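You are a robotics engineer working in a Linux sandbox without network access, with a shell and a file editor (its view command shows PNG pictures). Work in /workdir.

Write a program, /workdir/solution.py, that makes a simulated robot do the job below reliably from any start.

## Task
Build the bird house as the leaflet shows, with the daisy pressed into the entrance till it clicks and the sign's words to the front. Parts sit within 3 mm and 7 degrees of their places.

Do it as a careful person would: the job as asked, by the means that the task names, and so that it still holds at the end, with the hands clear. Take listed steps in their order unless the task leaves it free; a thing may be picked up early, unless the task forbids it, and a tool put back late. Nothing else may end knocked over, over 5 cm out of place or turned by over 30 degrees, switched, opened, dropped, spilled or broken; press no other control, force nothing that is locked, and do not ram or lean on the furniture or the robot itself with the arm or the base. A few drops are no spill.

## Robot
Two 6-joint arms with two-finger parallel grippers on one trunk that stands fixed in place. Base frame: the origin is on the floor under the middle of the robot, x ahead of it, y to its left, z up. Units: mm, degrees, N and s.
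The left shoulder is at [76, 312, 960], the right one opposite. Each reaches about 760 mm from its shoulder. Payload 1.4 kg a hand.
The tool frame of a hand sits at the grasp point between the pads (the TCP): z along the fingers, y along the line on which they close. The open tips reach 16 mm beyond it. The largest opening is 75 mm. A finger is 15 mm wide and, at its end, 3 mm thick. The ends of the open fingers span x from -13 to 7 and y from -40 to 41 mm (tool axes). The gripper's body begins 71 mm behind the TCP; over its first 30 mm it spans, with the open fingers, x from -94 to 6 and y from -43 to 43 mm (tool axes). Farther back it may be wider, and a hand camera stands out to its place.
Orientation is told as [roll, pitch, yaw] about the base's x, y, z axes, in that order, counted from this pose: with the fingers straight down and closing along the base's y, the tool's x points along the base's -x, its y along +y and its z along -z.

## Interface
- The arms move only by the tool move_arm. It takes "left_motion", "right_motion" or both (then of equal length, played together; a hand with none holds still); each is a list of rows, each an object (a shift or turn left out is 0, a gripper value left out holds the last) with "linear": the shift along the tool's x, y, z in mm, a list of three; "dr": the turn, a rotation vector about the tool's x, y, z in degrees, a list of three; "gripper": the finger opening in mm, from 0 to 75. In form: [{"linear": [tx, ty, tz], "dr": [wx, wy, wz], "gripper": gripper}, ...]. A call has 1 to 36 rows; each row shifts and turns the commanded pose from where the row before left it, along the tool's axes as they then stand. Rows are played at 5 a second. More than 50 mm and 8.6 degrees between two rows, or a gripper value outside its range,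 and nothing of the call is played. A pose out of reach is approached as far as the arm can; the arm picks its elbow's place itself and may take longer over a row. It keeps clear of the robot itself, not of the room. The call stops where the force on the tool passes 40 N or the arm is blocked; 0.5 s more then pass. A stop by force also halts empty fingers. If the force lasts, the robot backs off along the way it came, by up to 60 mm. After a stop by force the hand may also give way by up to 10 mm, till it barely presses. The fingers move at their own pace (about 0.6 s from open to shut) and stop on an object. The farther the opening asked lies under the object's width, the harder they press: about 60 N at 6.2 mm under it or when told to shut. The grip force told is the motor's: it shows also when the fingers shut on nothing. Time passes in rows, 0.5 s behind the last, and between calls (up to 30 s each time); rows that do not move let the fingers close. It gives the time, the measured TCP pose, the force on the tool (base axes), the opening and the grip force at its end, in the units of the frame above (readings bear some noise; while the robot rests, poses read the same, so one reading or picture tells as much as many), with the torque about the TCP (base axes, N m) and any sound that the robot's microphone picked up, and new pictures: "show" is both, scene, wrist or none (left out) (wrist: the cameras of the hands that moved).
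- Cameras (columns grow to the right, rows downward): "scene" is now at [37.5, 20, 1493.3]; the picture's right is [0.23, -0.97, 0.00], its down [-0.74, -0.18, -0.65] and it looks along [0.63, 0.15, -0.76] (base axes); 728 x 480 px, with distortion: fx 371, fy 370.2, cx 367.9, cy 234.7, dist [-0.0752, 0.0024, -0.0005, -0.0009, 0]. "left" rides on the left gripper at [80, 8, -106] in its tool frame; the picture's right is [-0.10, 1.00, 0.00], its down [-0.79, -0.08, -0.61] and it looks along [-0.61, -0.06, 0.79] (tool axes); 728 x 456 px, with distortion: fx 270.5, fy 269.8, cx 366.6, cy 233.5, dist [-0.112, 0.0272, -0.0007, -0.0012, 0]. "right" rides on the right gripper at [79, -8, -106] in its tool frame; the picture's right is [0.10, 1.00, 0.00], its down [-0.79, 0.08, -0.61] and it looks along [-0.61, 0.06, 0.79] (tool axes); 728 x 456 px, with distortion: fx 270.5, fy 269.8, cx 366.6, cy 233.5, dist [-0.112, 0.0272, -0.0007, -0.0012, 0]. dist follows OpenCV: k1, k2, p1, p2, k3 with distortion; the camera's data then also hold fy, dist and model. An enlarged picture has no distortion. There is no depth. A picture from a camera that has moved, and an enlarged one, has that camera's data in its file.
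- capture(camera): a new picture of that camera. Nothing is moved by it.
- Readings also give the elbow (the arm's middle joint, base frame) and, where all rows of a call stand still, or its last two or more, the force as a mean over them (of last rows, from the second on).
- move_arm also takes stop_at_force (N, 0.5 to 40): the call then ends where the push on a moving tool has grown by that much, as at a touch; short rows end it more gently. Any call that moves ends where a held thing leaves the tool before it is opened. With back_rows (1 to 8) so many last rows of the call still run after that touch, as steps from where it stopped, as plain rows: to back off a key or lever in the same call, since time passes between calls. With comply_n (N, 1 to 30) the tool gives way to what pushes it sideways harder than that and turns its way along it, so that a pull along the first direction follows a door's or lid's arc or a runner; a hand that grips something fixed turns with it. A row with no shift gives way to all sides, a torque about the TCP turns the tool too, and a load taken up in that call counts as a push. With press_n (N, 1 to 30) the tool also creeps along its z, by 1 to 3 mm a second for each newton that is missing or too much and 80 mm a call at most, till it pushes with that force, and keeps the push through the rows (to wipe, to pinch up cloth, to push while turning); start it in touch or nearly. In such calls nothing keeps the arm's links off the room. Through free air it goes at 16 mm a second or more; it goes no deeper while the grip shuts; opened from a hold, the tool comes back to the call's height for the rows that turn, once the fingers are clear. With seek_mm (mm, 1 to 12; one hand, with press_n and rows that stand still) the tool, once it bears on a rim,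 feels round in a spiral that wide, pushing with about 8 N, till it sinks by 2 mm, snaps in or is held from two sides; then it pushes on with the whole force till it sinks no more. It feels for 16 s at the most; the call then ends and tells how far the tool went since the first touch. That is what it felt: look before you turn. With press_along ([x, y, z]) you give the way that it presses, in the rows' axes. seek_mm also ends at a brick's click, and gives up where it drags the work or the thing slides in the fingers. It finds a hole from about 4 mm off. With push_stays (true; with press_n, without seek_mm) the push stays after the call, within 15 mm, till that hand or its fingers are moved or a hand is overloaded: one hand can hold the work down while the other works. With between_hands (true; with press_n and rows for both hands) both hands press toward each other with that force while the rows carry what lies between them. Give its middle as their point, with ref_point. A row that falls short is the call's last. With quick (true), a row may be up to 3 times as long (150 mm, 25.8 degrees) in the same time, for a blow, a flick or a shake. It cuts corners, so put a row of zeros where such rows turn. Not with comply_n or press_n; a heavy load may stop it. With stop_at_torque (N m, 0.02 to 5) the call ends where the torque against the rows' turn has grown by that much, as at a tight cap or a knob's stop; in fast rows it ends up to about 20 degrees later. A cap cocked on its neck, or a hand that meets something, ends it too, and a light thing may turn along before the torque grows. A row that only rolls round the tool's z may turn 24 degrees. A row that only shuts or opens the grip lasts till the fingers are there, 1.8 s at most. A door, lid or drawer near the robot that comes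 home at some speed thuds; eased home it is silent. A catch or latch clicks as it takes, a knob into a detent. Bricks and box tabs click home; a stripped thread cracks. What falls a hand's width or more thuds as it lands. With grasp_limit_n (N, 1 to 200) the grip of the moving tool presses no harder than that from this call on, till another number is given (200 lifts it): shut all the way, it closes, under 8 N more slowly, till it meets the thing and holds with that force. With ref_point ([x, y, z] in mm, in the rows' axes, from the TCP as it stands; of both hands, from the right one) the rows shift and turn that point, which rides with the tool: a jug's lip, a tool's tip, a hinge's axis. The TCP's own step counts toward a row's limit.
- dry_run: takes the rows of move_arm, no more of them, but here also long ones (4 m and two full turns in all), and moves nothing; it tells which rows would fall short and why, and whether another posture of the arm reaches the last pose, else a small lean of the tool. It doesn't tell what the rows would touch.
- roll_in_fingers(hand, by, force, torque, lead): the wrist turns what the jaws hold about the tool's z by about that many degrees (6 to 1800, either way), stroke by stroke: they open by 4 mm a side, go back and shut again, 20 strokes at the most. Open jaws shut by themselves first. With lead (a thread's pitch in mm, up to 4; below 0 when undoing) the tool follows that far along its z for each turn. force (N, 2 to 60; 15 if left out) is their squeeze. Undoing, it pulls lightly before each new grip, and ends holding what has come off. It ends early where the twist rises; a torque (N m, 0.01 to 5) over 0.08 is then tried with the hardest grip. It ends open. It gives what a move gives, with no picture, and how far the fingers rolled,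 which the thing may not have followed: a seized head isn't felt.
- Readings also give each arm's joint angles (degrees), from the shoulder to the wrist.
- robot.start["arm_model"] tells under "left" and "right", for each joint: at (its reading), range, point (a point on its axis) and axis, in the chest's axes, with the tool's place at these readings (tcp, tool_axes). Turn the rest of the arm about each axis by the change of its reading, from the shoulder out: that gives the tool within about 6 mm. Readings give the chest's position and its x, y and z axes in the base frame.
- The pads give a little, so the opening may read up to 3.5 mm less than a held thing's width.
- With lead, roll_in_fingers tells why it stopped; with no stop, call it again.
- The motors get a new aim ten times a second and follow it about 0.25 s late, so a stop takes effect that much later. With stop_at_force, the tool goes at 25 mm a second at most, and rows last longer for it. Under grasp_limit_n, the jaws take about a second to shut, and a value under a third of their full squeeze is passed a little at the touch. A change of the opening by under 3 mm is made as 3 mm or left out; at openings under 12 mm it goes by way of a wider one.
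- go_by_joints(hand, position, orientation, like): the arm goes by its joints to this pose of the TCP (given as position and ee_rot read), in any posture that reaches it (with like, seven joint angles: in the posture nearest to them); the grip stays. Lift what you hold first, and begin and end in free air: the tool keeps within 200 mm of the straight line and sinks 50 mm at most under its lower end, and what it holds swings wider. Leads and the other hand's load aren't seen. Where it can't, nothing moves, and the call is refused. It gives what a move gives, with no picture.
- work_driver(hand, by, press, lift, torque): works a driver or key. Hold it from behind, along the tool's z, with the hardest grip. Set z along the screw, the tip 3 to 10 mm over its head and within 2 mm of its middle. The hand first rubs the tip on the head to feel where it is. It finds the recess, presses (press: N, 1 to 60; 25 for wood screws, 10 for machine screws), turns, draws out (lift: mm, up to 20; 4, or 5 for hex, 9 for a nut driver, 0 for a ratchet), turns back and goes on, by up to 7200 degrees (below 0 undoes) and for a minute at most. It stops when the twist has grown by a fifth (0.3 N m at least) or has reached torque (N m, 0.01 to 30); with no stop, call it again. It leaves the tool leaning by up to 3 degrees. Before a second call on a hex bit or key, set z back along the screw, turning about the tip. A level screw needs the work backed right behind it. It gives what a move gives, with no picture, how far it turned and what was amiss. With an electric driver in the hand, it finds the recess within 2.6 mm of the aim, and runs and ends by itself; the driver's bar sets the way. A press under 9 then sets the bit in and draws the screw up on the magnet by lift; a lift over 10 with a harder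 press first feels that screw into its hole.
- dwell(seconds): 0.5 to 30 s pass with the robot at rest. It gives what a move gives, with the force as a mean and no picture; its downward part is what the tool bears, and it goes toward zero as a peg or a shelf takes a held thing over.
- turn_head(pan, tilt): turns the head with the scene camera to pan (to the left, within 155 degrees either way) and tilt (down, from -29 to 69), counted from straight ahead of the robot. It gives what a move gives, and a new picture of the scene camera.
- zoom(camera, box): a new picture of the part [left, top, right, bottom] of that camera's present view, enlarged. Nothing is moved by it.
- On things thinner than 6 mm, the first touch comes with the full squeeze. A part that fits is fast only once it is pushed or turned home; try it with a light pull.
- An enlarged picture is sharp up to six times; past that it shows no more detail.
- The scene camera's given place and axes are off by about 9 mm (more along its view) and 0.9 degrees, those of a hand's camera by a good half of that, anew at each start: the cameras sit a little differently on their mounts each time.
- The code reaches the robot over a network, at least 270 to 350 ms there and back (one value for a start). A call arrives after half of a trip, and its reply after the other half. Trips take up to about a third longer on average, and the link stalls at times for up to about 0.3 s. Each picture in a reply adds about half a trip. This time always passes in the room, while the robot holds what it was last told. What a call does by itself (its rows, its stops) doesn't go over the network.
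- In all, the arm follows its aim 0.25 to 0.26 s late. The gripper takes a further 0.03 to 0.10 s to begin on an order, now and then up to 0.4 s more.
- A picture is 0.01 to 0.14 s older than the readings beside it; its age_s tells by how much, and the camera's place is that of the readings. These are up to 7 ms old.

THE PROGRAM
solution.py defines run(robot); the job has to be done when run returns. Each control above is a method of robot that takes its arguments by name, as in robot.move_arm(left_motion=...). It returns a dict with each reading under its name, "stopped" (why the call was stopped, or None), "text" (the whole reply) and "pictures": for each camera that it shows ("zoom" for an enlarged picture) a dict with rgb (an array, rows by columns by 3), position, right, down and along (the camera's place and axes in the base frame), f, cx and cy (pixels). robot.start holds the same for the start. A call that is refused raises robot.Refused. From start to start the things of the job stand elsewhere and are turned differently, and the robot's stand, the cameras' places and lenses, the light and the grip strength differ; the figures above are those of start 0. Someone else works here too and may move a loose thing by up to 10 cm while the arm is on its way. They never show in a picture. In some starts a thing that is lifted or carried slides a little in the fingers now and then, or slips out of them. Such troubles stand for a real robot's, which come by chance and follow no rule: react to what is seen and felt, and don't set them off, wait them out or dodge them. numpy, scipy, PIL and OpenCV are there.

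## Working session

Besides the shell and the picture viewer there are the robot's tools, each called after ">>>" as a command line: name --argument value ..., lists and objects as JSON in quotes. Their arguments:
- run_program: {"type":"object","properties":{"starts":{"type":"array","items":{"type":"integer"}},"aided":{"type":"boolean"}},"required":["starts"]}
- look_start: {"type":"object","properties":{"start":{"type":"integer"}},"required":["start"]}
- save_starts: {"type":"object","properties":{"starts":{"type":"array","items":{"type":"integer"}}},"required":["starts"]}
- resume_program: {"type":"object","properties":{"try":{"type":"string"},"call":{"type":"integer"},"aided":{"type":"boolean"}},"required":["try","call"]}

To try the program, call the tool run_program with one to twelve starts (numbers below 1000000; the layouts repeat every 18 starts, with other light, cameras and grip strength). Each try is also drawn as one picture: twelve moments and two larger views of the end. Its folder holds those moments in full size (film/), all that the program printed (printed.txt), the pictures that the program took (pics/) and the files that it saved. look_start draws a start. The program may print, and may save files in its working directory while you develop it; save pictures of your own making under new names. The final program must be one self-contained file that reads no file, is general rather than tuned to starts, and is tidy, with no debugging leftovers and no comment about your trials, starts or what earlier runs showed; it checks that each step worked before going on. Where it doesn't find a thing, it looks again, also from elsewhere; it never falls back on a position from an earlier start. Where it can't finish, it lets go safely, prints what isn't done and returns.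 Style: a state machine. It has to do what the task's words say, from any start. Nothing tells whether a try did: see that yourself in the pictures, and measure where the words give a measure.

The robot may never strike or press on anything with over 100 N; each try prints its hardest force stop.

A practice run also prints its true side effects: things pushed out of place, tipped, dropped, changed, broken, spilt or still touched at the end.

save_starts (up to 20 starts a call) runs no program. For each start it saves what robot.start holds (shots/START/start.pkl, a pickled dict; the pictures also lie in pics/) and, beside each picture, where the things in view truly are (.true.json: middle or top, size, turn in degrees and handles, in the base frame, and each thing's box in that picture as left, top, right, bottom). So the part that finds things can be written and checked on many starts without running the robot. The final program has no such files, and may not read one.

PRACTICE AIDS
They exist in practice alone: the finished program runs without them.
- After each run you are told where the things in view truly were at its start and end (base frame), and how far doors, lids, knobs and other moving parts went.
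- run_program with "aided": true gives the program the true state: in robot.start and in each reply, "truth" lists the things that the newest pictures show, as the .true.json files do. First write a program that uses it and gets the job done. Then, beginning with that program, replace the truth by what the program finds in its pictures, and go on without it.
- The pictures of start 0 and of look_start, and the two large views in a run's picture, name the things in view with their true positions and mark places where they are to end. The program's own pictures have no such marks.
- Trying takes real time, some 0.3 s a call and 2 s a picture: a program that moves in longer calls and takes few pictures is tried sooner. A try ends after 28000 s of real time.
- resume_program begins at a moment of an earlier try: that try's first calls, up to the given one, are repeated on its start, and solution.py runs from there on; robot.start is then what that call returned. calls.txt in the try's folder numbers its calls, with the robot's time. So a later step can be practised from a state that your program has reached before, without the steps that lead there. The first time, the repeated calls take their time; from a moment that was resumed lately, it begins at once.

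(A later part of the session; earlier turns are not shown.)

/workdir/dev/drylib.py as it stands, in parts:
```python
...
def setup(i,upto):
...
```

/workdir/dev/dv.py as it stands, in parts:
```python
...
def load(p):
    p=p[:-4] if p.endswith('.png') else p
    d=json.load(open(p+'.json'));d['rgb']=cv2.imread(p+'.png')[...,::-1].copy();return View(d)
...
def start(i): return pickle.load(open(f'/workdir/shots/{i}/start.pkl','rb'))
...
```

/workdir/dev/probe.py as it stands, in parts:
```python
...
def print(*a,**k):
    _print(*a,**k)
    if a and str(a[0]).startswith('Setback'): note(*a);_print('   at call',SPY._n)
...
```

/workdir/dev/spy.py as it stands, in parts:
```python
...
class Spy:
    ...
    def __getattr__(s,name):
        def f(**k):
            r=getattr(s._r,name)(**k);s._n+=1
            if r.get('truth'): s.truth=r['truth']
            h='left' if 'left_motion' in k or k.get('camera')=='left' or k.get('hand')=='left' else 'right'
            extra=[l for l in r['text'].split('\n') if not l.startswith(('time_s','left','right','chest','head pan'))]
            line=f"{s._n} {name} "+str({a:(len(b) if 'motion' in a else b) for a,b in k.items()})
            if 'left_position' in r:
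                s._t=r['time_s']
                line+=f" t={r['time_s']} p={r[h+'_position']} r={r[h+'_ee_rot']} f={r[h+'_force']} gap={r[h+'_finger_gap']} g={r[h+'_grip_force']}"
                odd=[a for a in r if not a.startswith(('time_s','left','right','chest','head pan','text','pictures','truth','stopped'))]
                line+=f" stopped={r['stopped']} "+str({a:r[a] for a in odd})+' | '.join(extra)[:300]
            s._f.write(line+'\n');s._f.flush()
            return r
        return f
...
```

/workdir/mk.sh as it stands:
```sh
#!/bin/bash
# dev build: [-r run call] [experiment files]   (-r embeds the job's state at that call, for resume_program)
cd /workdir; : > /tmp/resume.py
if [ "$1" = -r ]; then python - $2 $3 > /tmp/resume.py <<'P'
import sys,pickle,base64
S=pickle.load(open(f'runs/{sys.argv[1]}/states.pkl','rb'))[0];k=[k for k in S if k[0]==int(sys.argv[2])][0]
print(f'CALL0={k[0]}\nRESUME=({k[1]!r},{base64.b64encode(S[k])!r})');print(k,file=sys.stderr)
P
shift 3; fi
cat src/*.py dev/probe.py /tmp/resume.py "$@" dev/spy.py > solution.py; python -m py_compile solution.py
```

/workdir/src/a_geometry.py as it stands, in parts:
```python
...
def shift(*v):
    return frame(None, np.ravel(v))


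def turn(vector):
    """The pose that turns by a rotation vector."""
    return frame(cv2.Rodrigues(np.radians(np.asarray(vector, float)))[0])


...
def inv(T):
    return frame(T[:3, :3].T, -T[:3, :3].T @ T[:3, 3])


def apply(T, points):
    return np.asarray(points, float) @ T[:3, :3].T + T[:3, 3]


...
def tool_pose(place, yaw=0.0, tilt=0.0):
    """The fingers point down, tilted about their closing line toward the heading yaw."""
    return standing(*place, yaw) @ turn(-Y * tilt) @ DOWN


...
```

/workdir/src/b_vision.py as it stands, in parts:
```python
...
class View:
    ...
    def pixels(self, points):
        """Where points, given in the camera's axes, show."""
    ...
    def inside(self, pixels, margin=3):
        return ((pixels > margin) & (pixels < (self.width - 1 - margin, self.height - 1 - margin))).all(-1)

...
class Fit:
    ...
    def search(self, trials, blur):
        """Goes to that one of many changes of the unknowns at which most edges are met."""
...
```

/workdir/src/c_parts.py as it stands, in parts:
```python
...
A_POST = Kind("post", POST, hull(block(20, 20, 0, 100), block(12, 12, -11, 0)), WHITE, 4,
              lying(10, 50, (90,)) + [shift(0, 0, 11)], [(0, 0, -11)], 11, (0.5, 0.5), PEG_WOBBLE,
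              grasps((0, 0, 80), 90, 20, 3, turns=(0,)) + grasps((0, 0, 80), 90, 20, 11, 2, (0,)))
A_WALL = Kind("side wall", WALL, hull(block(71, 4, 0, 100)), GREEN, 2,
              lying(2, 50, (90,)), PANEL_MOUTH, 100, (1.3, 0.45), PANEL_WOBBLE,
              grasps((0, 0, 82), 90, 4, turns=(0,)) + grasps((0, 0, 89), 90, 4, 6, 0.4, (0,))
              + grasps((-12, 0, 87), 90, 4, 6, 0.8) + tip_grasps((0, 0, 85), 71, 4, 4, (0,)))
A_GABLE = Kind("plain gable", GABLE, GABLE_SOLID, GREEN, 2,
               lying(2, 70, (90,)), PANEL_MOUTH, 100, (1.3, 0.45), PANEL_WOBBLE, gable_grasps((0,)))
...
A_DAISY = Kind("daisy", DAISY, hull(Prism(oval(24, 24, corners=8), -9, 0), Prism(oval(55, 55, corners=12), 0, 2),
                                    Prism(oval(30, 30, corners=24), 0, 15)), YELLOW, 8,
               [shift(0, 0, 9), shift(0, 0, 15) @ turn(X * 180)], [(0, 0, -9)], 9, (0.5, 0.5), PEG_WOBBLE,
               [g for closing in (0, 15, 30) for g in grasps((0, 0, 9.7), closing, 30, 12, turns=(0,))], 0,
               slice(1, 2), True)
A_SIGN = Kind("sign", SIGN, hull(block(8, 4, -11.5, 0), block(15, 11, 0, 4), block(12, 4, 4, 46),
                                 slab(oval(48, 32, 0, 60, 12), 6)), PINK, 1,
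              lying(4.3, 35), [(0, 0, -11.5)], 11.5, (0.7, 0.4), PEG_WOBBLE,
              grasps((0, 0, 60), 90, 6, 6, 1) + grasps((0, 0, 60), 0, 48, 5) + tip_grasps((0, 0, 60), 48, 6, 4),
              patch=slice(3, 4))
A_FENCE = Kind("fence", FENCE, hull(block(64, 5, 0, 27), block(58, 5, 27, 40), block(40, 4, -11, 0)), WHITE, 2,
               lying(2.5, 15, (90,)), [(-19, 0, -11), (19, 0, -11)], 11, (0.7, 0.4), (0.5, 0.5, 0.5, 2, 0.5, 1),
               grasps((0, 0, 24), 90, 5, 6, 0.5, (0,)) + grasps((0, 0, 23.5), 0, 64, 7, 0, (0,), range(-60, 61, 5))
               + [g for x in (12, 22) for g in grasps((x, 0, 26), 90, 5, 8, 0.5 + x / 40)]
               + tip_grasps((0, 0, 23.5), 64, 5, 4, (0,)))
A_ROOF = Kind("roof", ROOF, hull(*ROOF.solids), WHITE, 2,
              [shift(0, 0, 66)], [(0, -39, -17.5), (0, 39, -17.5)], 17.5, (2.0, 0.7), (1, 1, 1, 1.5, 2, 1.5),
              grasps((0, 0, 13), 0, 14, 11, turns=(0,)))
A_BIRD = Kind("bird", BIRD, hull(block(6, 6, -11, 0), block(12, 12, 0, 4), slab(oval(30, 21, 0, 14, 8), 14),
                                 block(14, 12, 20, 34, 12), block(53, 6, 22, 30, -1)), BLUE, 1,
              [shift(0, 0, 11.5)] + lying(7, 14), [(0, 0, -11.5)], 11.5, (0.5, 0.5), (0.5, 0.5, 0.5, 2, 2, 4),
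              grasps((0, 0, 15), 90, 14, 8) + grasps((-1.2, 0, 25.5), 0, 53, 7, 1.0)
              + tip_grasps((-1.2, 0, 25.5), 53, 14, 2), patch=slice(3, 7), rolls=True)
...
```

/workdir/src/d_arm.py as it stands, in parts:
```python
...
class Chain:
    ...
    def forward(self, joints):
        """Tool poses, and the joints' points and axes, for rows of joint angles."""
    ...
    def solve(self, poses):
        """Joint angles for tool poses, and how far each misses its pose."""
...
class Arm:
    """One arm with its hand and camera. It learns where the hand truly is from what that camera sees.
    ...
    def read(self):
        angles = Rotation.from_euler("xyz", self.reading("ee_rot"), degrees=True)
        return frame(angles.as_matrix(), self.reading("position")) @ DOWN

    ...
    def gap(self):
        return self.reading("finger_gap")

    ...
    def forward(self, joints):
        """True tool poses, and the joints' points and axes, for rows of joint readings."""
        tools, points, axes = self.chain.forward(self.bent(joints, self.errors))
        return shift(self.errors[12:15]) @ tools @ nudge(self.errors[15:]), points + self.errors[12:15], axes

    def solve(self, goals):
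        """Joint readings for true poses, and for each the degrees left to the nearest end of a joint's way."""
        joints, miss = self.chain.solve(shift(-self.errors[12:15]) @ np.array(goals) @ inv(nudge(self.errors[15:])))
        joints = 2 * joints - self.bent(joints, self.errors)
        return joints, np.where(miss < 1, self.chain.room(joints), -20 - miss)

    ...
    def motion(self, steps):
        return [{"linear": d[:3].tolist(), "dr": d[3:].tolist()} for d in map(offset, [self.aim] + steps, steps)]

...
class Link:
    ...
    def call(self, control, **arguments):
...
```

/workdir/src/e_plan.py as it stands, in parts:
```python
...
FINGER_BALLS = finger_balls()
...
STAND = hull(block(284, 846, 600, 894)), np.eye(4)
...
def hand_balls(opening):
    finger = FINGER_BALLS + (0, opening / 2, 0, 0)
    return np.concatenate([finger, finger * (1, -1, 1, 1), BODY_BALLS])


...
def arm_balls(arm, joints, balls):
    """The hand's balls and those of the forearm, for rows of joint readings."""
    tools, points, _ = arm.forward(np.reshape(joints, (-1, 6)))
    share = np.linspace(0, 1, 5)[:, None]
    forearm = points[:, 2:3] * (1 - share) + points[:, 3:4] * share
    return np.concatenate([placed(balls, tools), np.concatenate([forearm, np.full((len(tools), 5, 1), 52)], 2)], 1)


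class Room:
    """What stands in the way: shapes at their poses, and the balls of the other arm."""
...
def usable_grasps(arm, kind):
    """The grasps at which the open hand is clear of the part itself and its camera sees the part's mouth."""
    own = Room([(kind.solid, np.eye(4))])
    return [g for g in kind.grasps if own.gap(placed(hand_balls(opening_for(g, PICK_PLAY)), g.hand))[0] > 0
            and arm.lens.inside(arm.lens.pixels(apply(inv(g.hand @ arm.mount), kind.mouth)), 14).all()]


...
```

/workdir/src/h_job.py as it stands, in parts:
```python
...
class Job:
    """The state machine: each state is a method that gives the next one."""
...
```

View /workdir/dev/v.png

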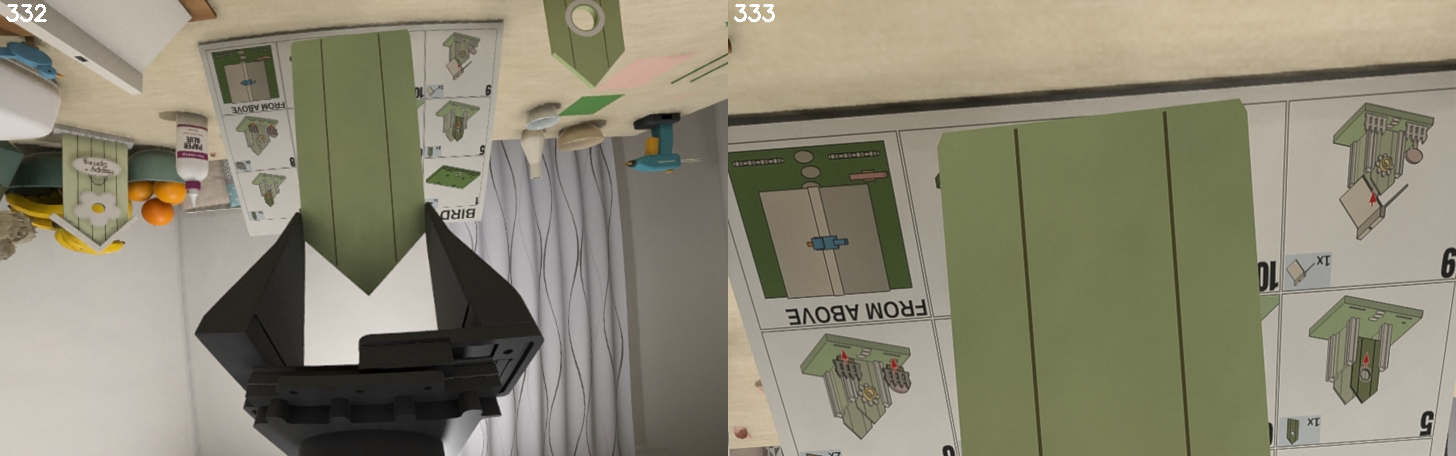

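```bash
cd /workdir && cat > dev/t21.py <<'P'
exec(open('/workdir/dev/drylib.py').read())
job=setup(7,6);arm=job.hands[0]
for kind in (A_POST,A_WALL,A_GABLE,A_DAISY,A_SIGN,A_FENCE,A_ROOF,A_BIRD):
    d={}
    for g in usable_grasps(arm,kind):
        m=max([k for k in range(0,61,3) if arm.lens.inside(arm.lens.pixels(apply(inv(g.hand@arm.mount),kind.mouth-Z*k)),8).all()],default=-1)
        if m<50: d.setdefault((g.width,g.low,tuple(np.round(g.hand[:3,3]+6*g.hand[:3,2],-1))),[]).append((g.tilt,m))
    print(kind.name)
    for k,v in d.items(): print('   ',k[:2],[float(x) for x in k[2]],sorted(set(v)))
P
OMP_NUM_THREADS=1 python dev/t21.py; grep -h "^# pick" runs/02[2-5]*/spy.txt | awk '{$1="";$2="";print}' | sed 's/ [0-9]* / /; s/ None / /' | sort | uniq -c | sort -k2 | awk '{printf "%s; ",$0}' | sed 's/  */ /g'
```

```text
post
    (20, False) [0.0, 0.0, 80.0] [(-120, 45), (50, 33), (60, 15), (70, 6), (110, 0), (120, 6)]
side wall
    (4, False) [0.0, 0.0, 80.0] [(-110, 42), (40, 21), (50, 9), (60, 0), (90, 3), (100, 3)]
    (4, False) [0.0, 0.0, 90.0] [(30, 45), (40, 15)]
    (4, False) [-10.0, 0.0, 90.0] [(-120, 30), (30, 21), (40, 33), (50, 15), (60, 3)]
    (71, True) [-0.0, 10.0, 90.0] [(50, 42), (60, 24)]
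    (71, True) [-0.0, 10.0, 80.0] [(70, 15), (80, 6), (90, 0), (120, 6), (130, 15), (140, 30)]
    (71, True) [0.0, -10.0, 80.0] [(-140, 30), (-130, 45)]
plain gable
    (4, False) [0.0, 0.0, 130.0] [(-100, 42), (30, 6)]
    (4, False) [0.0, 0.0, 110.0] [(30, 21)]
    (71, False) [-0.0, 0.0, 110.0] [(-120, 33), (40, 33), (50, 6)]
    (71, True) [-0.0, 10.0, 120.0] [(40, 45)]
    (71, True) [-0.0, 10.0, 110.0] [(50, 15), (140, 3)]
    (71, True) [0.0, -10.0, 110.0] [(-120, 42)]
daisy
sign
    (48, False) [0.0, -0.0, 60.0] [(60, 36), (70, 24), (80, 18), (90, 15), (100, 18), (110, 21), (120, 27)]
    (6, False) [0.0, 0.0, 60.0] [(60, 36), (70, 24), (80, 18), (90, 15), (100, 18), (110, 21), (120, 27)]
    (48, True) [-0.0, 10.0, 60.0] [(-140, 42), (60, 42), (70, 30), (80, 24), (90, 18), (100, 15), (110, 15), (120, 21), (130, 33), (140, 48)]
    (48, True) [-0.0, -10.0, 60.0] [(-140, 42), (60, 42), (70, 30), (80, 24), (90, 18), (100, 15), (110, 15), (120, 21), (130, 33), (140, 48)]
fence
    (5, False) [20.0, 0.0, 30.0] [(50, 45), (60, 42), (70, 42), (80, 42), (90, 48), (100, 48), (110, 42)]
    (5, False) [10.0, 0.0, 30.0] [(60, 48), (70, 45), (80, 45), (90, 48), (100, 48), (110, 45)]
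    (5, False) [10.0, -0.0, 20.0] [(120, 45)]
    (5, False) [20.0, -0.0, 20.0] [(120, 42)]
    (64, True) [-0.0, 10.0, 30.0] [(100, 48)]
roof
    (14, False) [-0.0, 0.0, 10.0] [(70, 48)]
bird
    (53, True) [-0.0, 10.0, 30.0] [(100, 48)]
    (53, True) [-0.0, -10.0, 30.0] [(100, 48)]
 11 bird 13; 1 bird 13 R14/50; 1 bird None; 1 bird R53/-40; 4 daisy 8; 1 daisy 8 R30/-10; 1 daisy 8 R30/0; 4 entrance gable 7; 1 entrance gable 7 L4/30; 1 entrance gable 7 L71/40; 3 fence 10; 1 fence 10 L64/35; 3 fence 11; 1 fence 11 R5/30; 1 fence None; 1 fence R5/40; 4 plain gable 6; 1 plain gable 6 L4/30; 1 plain gable 6 L71/40; 1 plain gable 6 L71/50; 4 post 0; 1 post 0 L20/20; 1 post 0 L20/30; 1 post 0 R20/40; 4 post 1; 1 post 1 L20/20; 2 post 1 L20/30; 4 post 2; 3 post 2 L20/30; 4 post 3; 2 post 3 L20/20; 2 post 3 L20/30; 3 roof 12; 1 roof 12 R14/40; 4 side wall 4; 1 side wall 4 L4/20; 1 side wall 4 L4/30; 1 side wall 4 L4/50; 4 side wall 5; 3 side wall 5 L4/30; 4 sign 9; 1 sign 9 R48/50; 
```

```bash
cd /workdir && grep -E "^(498|499|518|519) " runs/025_start8/spy.txt | cut -c1-600; cat > dev/t22.py <<'P'
exec(open('/workdir/dev/off.py').read())
S,PL=pickle.load(open('runs/025_start8/states.pkl','rb'))
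for p in PL:
    if p[0] in (499,519): print(p[0],p[1],p[2][:3,3],p[4])
print(start(8)['arm_model']['right']['range'])
P
python dev/t22.py
```

```text
498 move_arm {'right_motion': 36} t=915.8 p=[393.4, 51.1, 958.4] r=[-90.0, -31.4, 87.8] f=[-0.7, -2.4, 0.2] gap=27.0 g=57.3 stopped=None {}
499 move_arm {'right_motion': 9} t=918.4 p=[399.1, 63.9, 859.0] r=[-90.1, -31.5, 87.9] f=[-1.1, -1.4, 1.0] gap=27.0 g=57.4 stopped=None {}
518 move_arm {'right_motion': 36} t=999.5 p=[556.1, -246.2, 935.8] r=[-66.4, -25.5, 52.9] f=[-2.3, -1.6, 0.0] gap=27.0 g=57.0 stopped=None {}
519 move_arm {'right_motion': 29} t=1006.2 p=[399.5, 61.2, 859.0] r=[-90.1, -32.0, 87.8] f=[-0.4, -1.4, 1.3] gap=27.0 g=57.1 stopped=None {}
499 right [399.1  63.9 859. ] [ 66.9  57.9 106.  -74.  159.  -58.6]
519 right [399.5  61.2 859. ] [ 66.6  57.6 106.7 -74.5 158.9 -58.2]
[[-148.0, 173.0], [-88.0, 118.0], [0.0, 0.0], [2.0, 175.0], [-88.0, 88.0], [2.0, 178.0], [-118.0, 118.0]]
```

```bash
cd /workdir && python - <<'P'
s=open('dev/spy.py').read()
s=s.replace("            s._f.write(line+'\\n')","            if 'reach' in r['text']: line+=' TEXT '+' | '.join(l for l in r['text'].split('\\n') if 'reach' in l)[:600]\n            s._f.write(line+'\\n')")
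open('dev/spy.py','w').write(s)
P
cat > dev/ex30.py <<'P'

_play2=Arm.play
def _p2(s,steps,opening=None,**o):
    before=s.aim
    if len(steps)>5 and len(steps)<=36:
        r=s.link.call('dry_run',**{f'{s.name}_motion':s.motion(list(steps))});print('DRY',r['text'][:900])
    r=_play2(s,steps,opening,**o)
    if not r:
        print('CUT',s.link.latest['text'][:1500]);print('goal',steps[-1][:3,3],'read',s.read[:3,3])
        for k in (-3,-2,-1):
            r=s.link.call('dry_run',**{f'{s.name}_motion':s.motion([steps[k]])});print('DRY',k,steps[k][:3,3],r['text'][:900])
        s.link.call('capture',camera='scene');s.link.call('capture',camera='right');s.link.call('capture',camera='left')
        raise SystemError
    return r
Arm.play=_p2
P
./mk.sh -r 025_start8 497 dev/ex30.py
```

```text
(497, 'carry')
```

>>> resume_program --try "025_start8" --call 497

```text
start 8: the program ran to its end; ended at 921 s after 8 calls; force stops 0; side effects: house front is still touched; house daisy is still touched; picture: runs/026_start8/film.png
truly, at the start (base frame, mm): lawn plate middle [533.0, 44.0, 758.0], turned 106.0 degrees; corner post middle [436.0, 457.0, 812.0], turned -86.0 degrees; corner post middle [440.0, 387.0, 812.0], turned -86.0 degrees; corner post middle [445.0, 317.0, 812.0], turned -86.0 degrees; corner post middle [449.0, 247.0, 812.0], turned -86.0 degrees; side wall middle [528.0, 423.0, 806.0], turned -86.0 degrees; side wall middle [536.0, 293.0, 806.0], turned -86.0 degrees; plain gable middle [638.0, 429.0, 833.0], turned -86.0 degrees; entrance gable middle [646.0, 300.0, 833.0], turned -86.0 degrees; pitched roof middle [625.0, -200.0, 802.0], turned -90.0 degrees; picket fence middle [435.0, -160.0, 782.0], turned -90.0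 degrees; picket fence middle [435.0, -260.0, 782.0], turned -90.0 degrees; garden sign middle [515.0, -340.0, 800.0], turned -90.0 degrees; wooden bird middle [702.0, -363.0, 772.0], turned -160.0 degrees; daisy ring middle [505.0, -170.0, 768.0], turned -90.0 degrees; art brush middle [390.0, -540.0, 755.0], turned -90.0 degrees
truly, at the end (base frame, mm): lawn plate middle [481.0, 58.0, 758.0], turned -93.0 degrees; corner post middle [463.0, 101.0, 811.0], turned -93.0 degrees; corner post middle [548.0, 98.0, 811.0], turned -93.0 degrees; corner post middle [543.0, 14.0, 811.0], turned -94.0 degrees; corner post middle [459.0, 18.0, 811.0], turned 88.0 degrees; side wall middle [506.0, 100.0, 816.0], turned 177.0 degrees; side wall middle [502.0, 15.0, 816.0], turned -3.0 degrees; plain gable middle [546.0, 56.0, 843.0], turned -93.0 degrees; entrance gable middle [461.0, 60.0, 844.0], turned -93.0 degrees; pitched roof middle [625.0, -200.0, 802.0], turned -90.0 degrees; picket fence middle [435.0, -160.0, 782.0], turned -90.0 degrees; picket fence middle [435.0, -260.0, 782.0], turned -90.0 degrees; garden sign middle [515.0, -340.0, 800.0], turned -90.0 degrees; wooden bird middle [702.0, -363.0, 772.0], turned -160.0 degrees; daisy ring middle [418.0, 61.0, 859.0], turned -94.0 degrees; wall board middle [552.0, 359.0, 763.0], turned -86.0 degrees
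6]
right_elbow: [155.1, -76.1, 1100.1]
right hand out of reach, approached as far as the arm can: row 9 (row 9: the arm would meet the robot's body; short by 8.0 mm and 0.0 degrees)
right joints allow a turn about the tool's z of: [100.0, 0.0]
chest position: [-0.1, 0.0, 960.0]
chest axes: [[1.0, 0.0, 0.0], [0.0, 1.0, 0.0], [0.0, 0.0, 1.0]]
head pan, tilt: [-0.1, 52.0]
goal [399.77  63.9  851.52] read [397.8  64.1 858.6]
DRY -3 [399.77  63.91 876.14] every row is in reach
DRY -2 [399.85  64.1  863.86] every row is in reach
DRY -1 [399.77  63.9  851.52] right hand would fall short: row 1 (row 1: the arm would meet the robot's body; short by 5.0 mm and 0.0 degrees; no clear posture reaches the last pose from here; it does with the tool turned by [0.0, 8.0, -13.0] degrees about the base axes)
Traceback (most recent call last):
  File "solution.py", line 2307, in run
    try: _run(SPY)
         ~~~~^^^^^
  File "solution.py", line 2259, in run
    if RESUME: job,state=resumed(robot);job.run(state)
                                        ~~~~~~~^^^^^^^
  File "solution.py", line 2006, in run
    state = state()
  File "solution.py", line 2225, in g
    note(name,s.part and s.part.kind.name,s.plan and s.plan.goal.step,*([f'{s.plan.arm.name[0].upper()}{s.plan.grasp.width:.0f}/{s.plan.grasp.tilt}'] if s.plan else []));save_state(s,name);return f(s)
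                                                                                                                                                                                                    ~^^^
  File "solution.py", line 2123, in carry
    self.base = self.plan.arm.carry(self.plan)
                ~~~~~~~~~~~~~~~~~~~^^^^^^^^^^^
  File "solution.py", line 1810, in carry
    self.travel(*[shift(out + unit(out) * more) @ plan.place.part @ inv(self.hold) for more in (27, 12, 0)])
    ~~~~~~~~~~~^^^^^^^^^^^^^^^^^^^^^^^^^^^^^^^^^^^^^^^^^^^^^^^^^^^^^^^^^^^^^^^^^^^^^^^^^^^^^^^^^^^^^^^^^^^^^
  File "solution.py", line 1565, in travel
    self.fly(*poses, opening=opening)
    ~~~~~~~~^^^^^^^^^^^^^^^^^^^^^^^^^
  File "solution.py", line 1569, in fly
    done = self.go(*poses, **options)
  File "solution.py", line 896, in go
    return self.play(self.rows([read @ lag for read in self.reads_for(goals)], speed), **options)
           ~~~~~~~~~^^^^^^^^^^^^^^^^^^^^^^^^^^^^^^^^^^^^^^^^^^^^^^^^^^^^^^^^^^^^^^^^^^^^^^^^^^^^^
  File "solution.py", line 2276, in _p2
    raise SystemError
SystemError
cpu 41.874896429 calls 505 t 918.4
```

```bash
cd /workdir && cat > dev/t22.py <<'P'
exec(open('/workdir/dev/drylib.py').read())
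job=setup(8,8);arm=job.hands[1]
q=np.array([[66.9,57.9,106.,-74.,159.,-58.6]])
T,p,a=arm.chain.forward(q);print(T[0].round(2));print(p[0].round(1));print(a[0].round(2))
b=arm_balls(arm,q,hand_balls(27))[0];g=Room([STAND]).gap(b[:,None]);i=np.argsort(g)[:4];print(g[i],b[i])
print(apply(inv(T[0]),p[0]).round(1))
P
python dev/t22.py; head -c 1500 runs/026_start8/printed.txt; python dev/show.py 026_start8 503 504 505 raw
```

```text
[[ -0.03   0.02   1.   398.74]
 [ -0.85   0.52  -0.04  64.25]
 [ -0.52  -0.85   0.   858.75]
 [  0.     0.     0.     1.  ]]
[[  59.9 -300.   919.1]
 [  67.8 -281.6  960. ]
 [ 155.5  -75.9 1100.3]
 [ 204.8   39.7  881.6]
 [ 233.9  107.7  921.2]
 [ 269.1  106.5  881.7]]
[[ 0.    0.    1.  ]
 [-0.92  0.39  0.  ]
 [-0.92  0.39  0.  ]
 [-0.92  0.39  0.  ]
 [ 0.    0.   -1.  ]
 [ 1.   -0.04  0.  ]]
[10.79 13.82 36.   36.  ] [[204.79  39.68 881.57  52.  ]
 [192.47  10.79 936.25  52.  ]
 [240.21 107.61 881.65  55.  ]
 [278.03  -8.11 811.66  28.  ]]
[[ 289.3 -248.3 -325.2]
 [ 252.  -273.4 -318. ]
 [   0.7 -283.9 -237.8]
 [  15.   -36.1 -192.9]
 [ -64.5  -33.8 -166.3]
 [ -44.    -0.1 -131. ]]
CUT time_s: 918.4
left_position: [458.3, 59.8, 899.9]
left_ee_rot: [3.1, -70.2, -94.9]
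left_force: [0.6, -0.5, -0.1]
left_ft_torque: [-0.01, -0.03, 0.03]
left_finger_gap: 3.0
left_grip_force: 56.9
left_joint angles: [13.8, 31.1, 0.0, 102.2, 16.3, 23.1, -58.6]
left_elbow: [212.0, 263.0, 1186.0]
right_position: [397.8, 64.1, 858.6]
right_ee_rot: [-90.1, -31.5, 87.9]
right_force: [-1.7, -3.3, 1.2]
right_ft_torque: [-0.01, -0.02, 0.02]
right_finger_gap: 27.0
right_grip_force: 56.4
right_joint angles: [67.0, 57.9, 0.0, 106.1, -74.1, 159.1, -58.6]
right_elbow: [155.1, -76.1, 1100.1]
right hand out of reach, approached as far as the arm can: row 9 (row 9: the arm would meet the robot's body; short by 8.0 mm and 0.0 degrees)
right joints allow a turn about the tool's z of: [100.0, 0.0]
chest position: [-0.1, 0.0, 960.0]
chest axes: [[1.0, 0.0, 0.0], [0.0, 1.0, 0.0], [0.0, 0.0, 1.0]]
head pan, tilt: [-0.1, 52.0]
goal [399.77  63.9  851.52] read [397.8  64.1 858.6]
DRY -3 [399.77  63.91 876.14] every row is in reach
DRY -2 [399.85  64.1  863.86] every row is in reach
DRY -1 [399.77  63.9  851.52] right hand would fall short: row 1 (row 1: the arm would meet the robot's body; short by 5.0 mm and 0.0 degrees; no clear posture reaches the last pose from here; it does with the tool turned by [0.0, 8.0, -13.0] degrees about the base axes)
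Traceback (most recent call last):
  File "solution.py", line 2307, in run
    try: _run(SPY)
         ~~~~^^^^^
  File "solution.py", line 2259, in run
```

View /workdir/runs/026_start8/film.png

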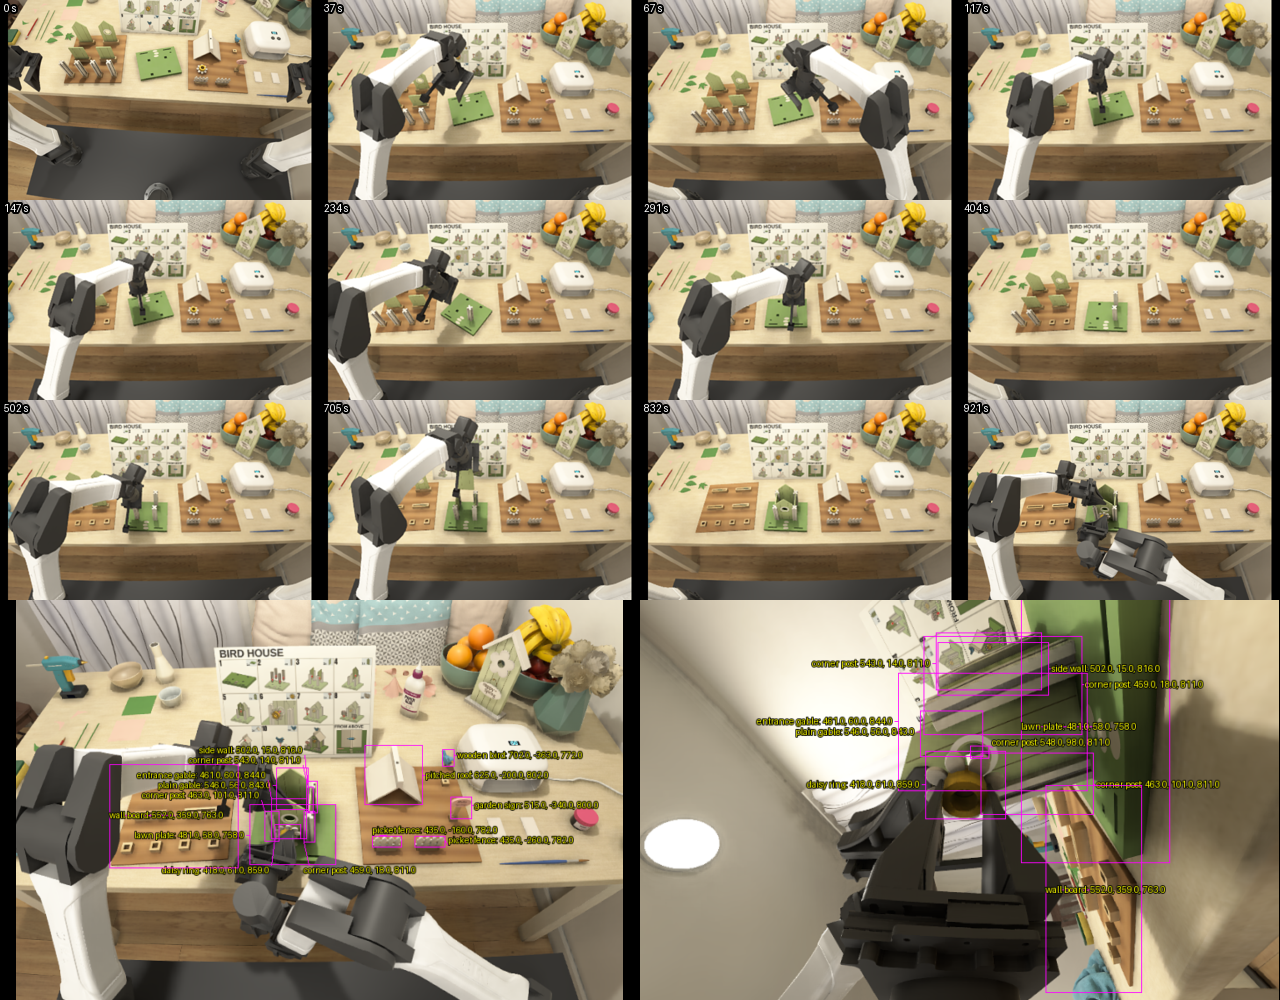

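```bash
cd /workdir && cat > dev/ex31.py <<'P'

def run(robot):
    job=Job(robot);rng=np.random.default_rng(0);out=[]
    for arm in job.hands:
        n=0
        while n<70:
            kind=rng.integers(3)
            p=np.array([rng.uniform(200,440),arm.side*rng.uniform(-130,460),rng.uniform(775,900)])
            if kind==0: T=tool_pose(p,rng.uniform(-60,60),rng.uniform(0,70))
            elif kind==1: T=tool_pose(p,rng.uniform(-180,180),rng.uniform(-50,50))
            else: T=tool_pose(p*(1,1,0)+Z*850,0,90)@turn(Z*rng.uniform(-120,120))
            Ts=[shift(d*0.7,0,d*0.7)@T for d in np.linspace(90,0,19)]
            q,sl=arm.solve(Ts)
            if sl.min()<3: continue
            g=Room([STAND]).gap(arm_balls(arm,q,hand_balls(75)))
            if not(g[0]>33 and g[-1]<5): continue
            mid=q[0]+(0,-25,0,25,0,0)
            qs=np.r_[np.linspace(arm.joints+(0,-5,0,0,0,0),mid,10),np.linspace(mid,q[0],6)[1:-1]]
            steps=list(arm.forward(qs)[0])+Ts
            try: r=arm.link.call('dry_run',**{f'{arm.name}_motion':arm.motion(steps)})
            except Trouble as t: print(t);continue
            n+=1;out.append((arm.name,q,r['text']))
            if n<4: print(r['text'][:600])
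    pickle.dump(out,open('probe.pkl','wb'))
P
./mk.sh dev/ex31.py
```

```text
(no output)
```

>>> run_program --starts '[8]'

```text
start 8: the program ran to its end; ended at 56 s after 140 calls; force stops 0; side effects: none; picture: runs/027_start8/film.png
truly, at the start (base frame, mm): lawn plate middle [533.0, 44.0, 758.0], turned 106.0 degrees; corner post middle [436.0, 457.0, 812.0], turned -86.0 degrees; corner post middle [440.0, 387.0, 812.0], turned -86.0 degrees; corner post middle [445.0, 317.0, 812.0], turned -86.0 degrees; corner post middle [449.0, 247.0, 812.0], turned -86.0 degrees; side wall middle [528.0, 423.0, 806.0], turned -86.0 degrees; side wall middle [536.0, 293.0, 806.0], turned -86.0 degrees; plain gable middle [638.0, 429.0, 833.0], turned -86.0 degrees; entrance gable middle [646.0, 300.0, 833.0], turned -86.0 degrees; pitched roof middle [625.0, -200.0, 802.0], turned -90.0 degrees; picket fence middle [435.0, -160.0, 782.0], turned -90.0 degrees; picket fence middle [435.0, -260.0, 782.0], turned -90.0 degrees; garden sign middle [515.0, -340.0, 800.0], turned -90.0 degrees; wooden bird middle [702.0, -363.0, 772.0], turned -160.0 degrees; daisy ring middle [505.0, -170.0, 768.0], turned -90.0 degrees; art brush middle [390.0, -540.0, 755.0], turned -90.0 degrees
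truly, at the end (base frame, mm): lawn plate middle [533.0, 44.0, 758.0], turned 106.0 degrees; corner post middle [436.0, 457.0, 812.0], turned -86.0 degrees; corner post middle [440.0, 387.0, 812.0], turned -86.0 degrees; corner post middle [445.0, 317.0, 812.0], turned -86.0 degrees; corner post middle [449.0, 247.0, 812.0], turned -86.0 degrees; side wall middle [528.0, 423.0, 806.0], turned -86.0 degrees; side wall middle [536.0, 293.0, 806.0], turned -86.0 degrees; plain gable middle [638.0, 429.0, 833.0], turned -86.0 degrees; entrance gable middle [646.0, 300.0, 833.0], turned -86.0 degrees; pitched roof middle [625.0, -200.0, 802.0], turned -90.0 degrees; picket fence middle [435.0, -160.0, 782.0], turned -90.0 degrees; picket fence middle [435.0, -260.0, 782.0], turned -90.0 degrees; garden sign middle [515.0, -340.0, 800.0], turned -90.0 degrees; wooden bird middle [702.0, -363.0, 772.0], turned -160.0 degrees; daisy ring middle [505.0, -170.0, 768.0], turned -90.0 degrees; art brush middle [390.0, -540.0, 755.0], turned -90.0 degrees
every row is in reach
every row is in reach
every row is in reach
every row is in reach
right hand would fall short: row 28, 29, 30, 31, 32, 33 (row 28: the arm would meet the robot's body; short by 6.0 mm and 0.0 degrees; no clear posture reaches the last pose from here; it does with the tool turned by [0.0, 14.0, -5.0] degrees about the base axes)
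right hand would fall short: row 10 (row 10: the arm would meet the robot's body; short by 13.0 mm and 4.0 degrees; no clear posture reaches the last pose from here; it does with the tool turned by [-12.0, 3.0, -9.0] degrees about the base axes)
cpu 8.365280177 calls 140 t 0
```

```bash
cd /workdir && cat > dev/t23.py <<'P'
exec(open('/workdir/dev/drylib.py').read())
job=setup(8,8);A={a.name:a for a in job.hands}
R=[]
for name,q,t in pickle.load(open('runs/027_start8/probe.pkl','rb')):
    arm=A[name];m=re.search(r'fall short: row ([\d, ]+)',t);rows=[int(x) for x in re.findall(r'\d+',m[1])] if m else []
    bad=[r-15 for r in rows if r>=15]
    b=arm_balls(arm,q,hand_balls(75));nf=len(FINGER_BALLS)*2
    G=np.array([Room([STAND]).gap(x[:,None]) for x in b])
    k=bad[0] if bad else 18
    g=G[k];parts=dict(fing=g[:nf].min(),palm=g[nf:-10].min(),wrist=g[-10:-8].min(),cam=g[-8:-5].min(),fore=g[-5:].min())
    w=min(parts,key=parts.get)
    T,p,a=arm.chain.forward(q[k][None])
    R.append((w,bool(bad),parts[w],G[max(k-1,0)].min(),b[k][g.argmin()][:3].round(),p[0,3].round(),p[0,4].round()))
for w in ('fing','palm','wrist','cam','fore'):
    print(w,'stopped at gap',sorted(round(float(r[2])) for r in R if r[0]==w and r[1]))
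    print('    passed at',sorted(round(float(r[2])) for r in R if r[0]==w and not r[1]))
for r in R:
    if r[1] and r[2]>9: print(r)
P
python dev/t23.py
```

```text
fing stopped at gap [-22, -20, -8, -3, -1, 3, 5, 6, 18]
    passed at [-19, -7, -6, 3, 4]
palm stopped at gap [2, 4, 15]
    passed at []
wrist stopped at gap [-31, -18, -17, 4, 7, 11]
    passed at [-32]
cam stopped at gap [-34, -30, -24, -23, -19, -15, -14, -11, -10, -6, -4, -2, -2, -1, -1, 0, 0, 0, 2, 2, 2, 3, 4, 5, 6, 7, 9, 10, 10, 11, 12, 12, 17, 34]
    passed at [-36, -36, -35, -35, -34, -32, -32, -30, -30, -29, -29, -29, -25, -24, -23, -23, -23, -20, -20, -19, -18, -17, -17, -16, -15, -15, -14, -14, -14, -13, -13, -11, -10, -10, -10, -9, -9, -8, -8, -8, -8, -7, -7, -6, -5, -5, -5, -5, -5, -4, -3, -3, -3, -2, -2, -2, -1, 0, 0, 1, 2, 2, 4, 4, 4, 4, 5]
fore stopped at gap [-37, -14, -13, -8, -7, -6, -6, -2, -1, 1, 3, 4, 5]
    passed at [3, 5]
('cam', True, np.float64(12.10292786717531), np.float64(15.602943788084445), array([182., -27., 828.]), array([ 243.,   12., 1025.]), array([263., -20., 950.]))
('palm', True, np.float64(14.68819878325121), np.float64(18.18820271274916), array([168., -52., 883.]), array([ 200.,  -94., 1038.]), array([ 207., -112.,  957.]))
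('fing', True, np.float64(18.01248800947505), np.float64(21.51248764785413), array([163., 400., 834.]), array([ 227.,  499., 1003.]), array([225., 496., 919.]))
('cam', True, np.float64(9.541715915154327), np.float64(13.04174226744226), array([ 180., -208.,  855.]), array([ 224., -272., 1034.]), array([ 286., -261.,  978.]))
('cam', True, np.float64(12.225593516164281), np.float64(15.725597552582656), array([182., -74., 824.]), array([ 221., -100., 1032.]), array([241., -76., 954.]))
('cam', True, np.float64(9.88212899027016), np.float64(13.382128309489957), array([180., 128., 795.]), array([ 213.,  121., 1007.]), array([224., 152., 930.]))
('cam', True, np.float64(9.322999490544404), np.float64(14.161687576440947), array([ 162., -244.,  926.]), array([ 143., -277., 1116.]), array([ 220., -255., 1091.]))
('wrist', True, np.float64(10.851491890376266), np.float64(15.789006994362467), array([192., -48., 937.]), array([ 188.,  -51., 1017.]), array([208., -12., 945.]))
('cam', True, np.float64(34.377193624076654), np.float64(36.0), array([ 109., -324.,  956.]), array([ 194., -310., 1117.]), array([ 256., -314., 1060.]))
('cam', True, np.float64(11.18544154002052), np.float64(15.294480365418686), array([ 148., -275.,  933.]), array([ 143., -314., 1121.]), array([ 218., -326., 1086.]))
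('cam', True, np.float64(17.134367799925258), np.float64(20.634354380624814), array([ 130., -298.,  939.]), array([ 206., -261., 1100.]), array([ 266., -246., 1044.]))
```

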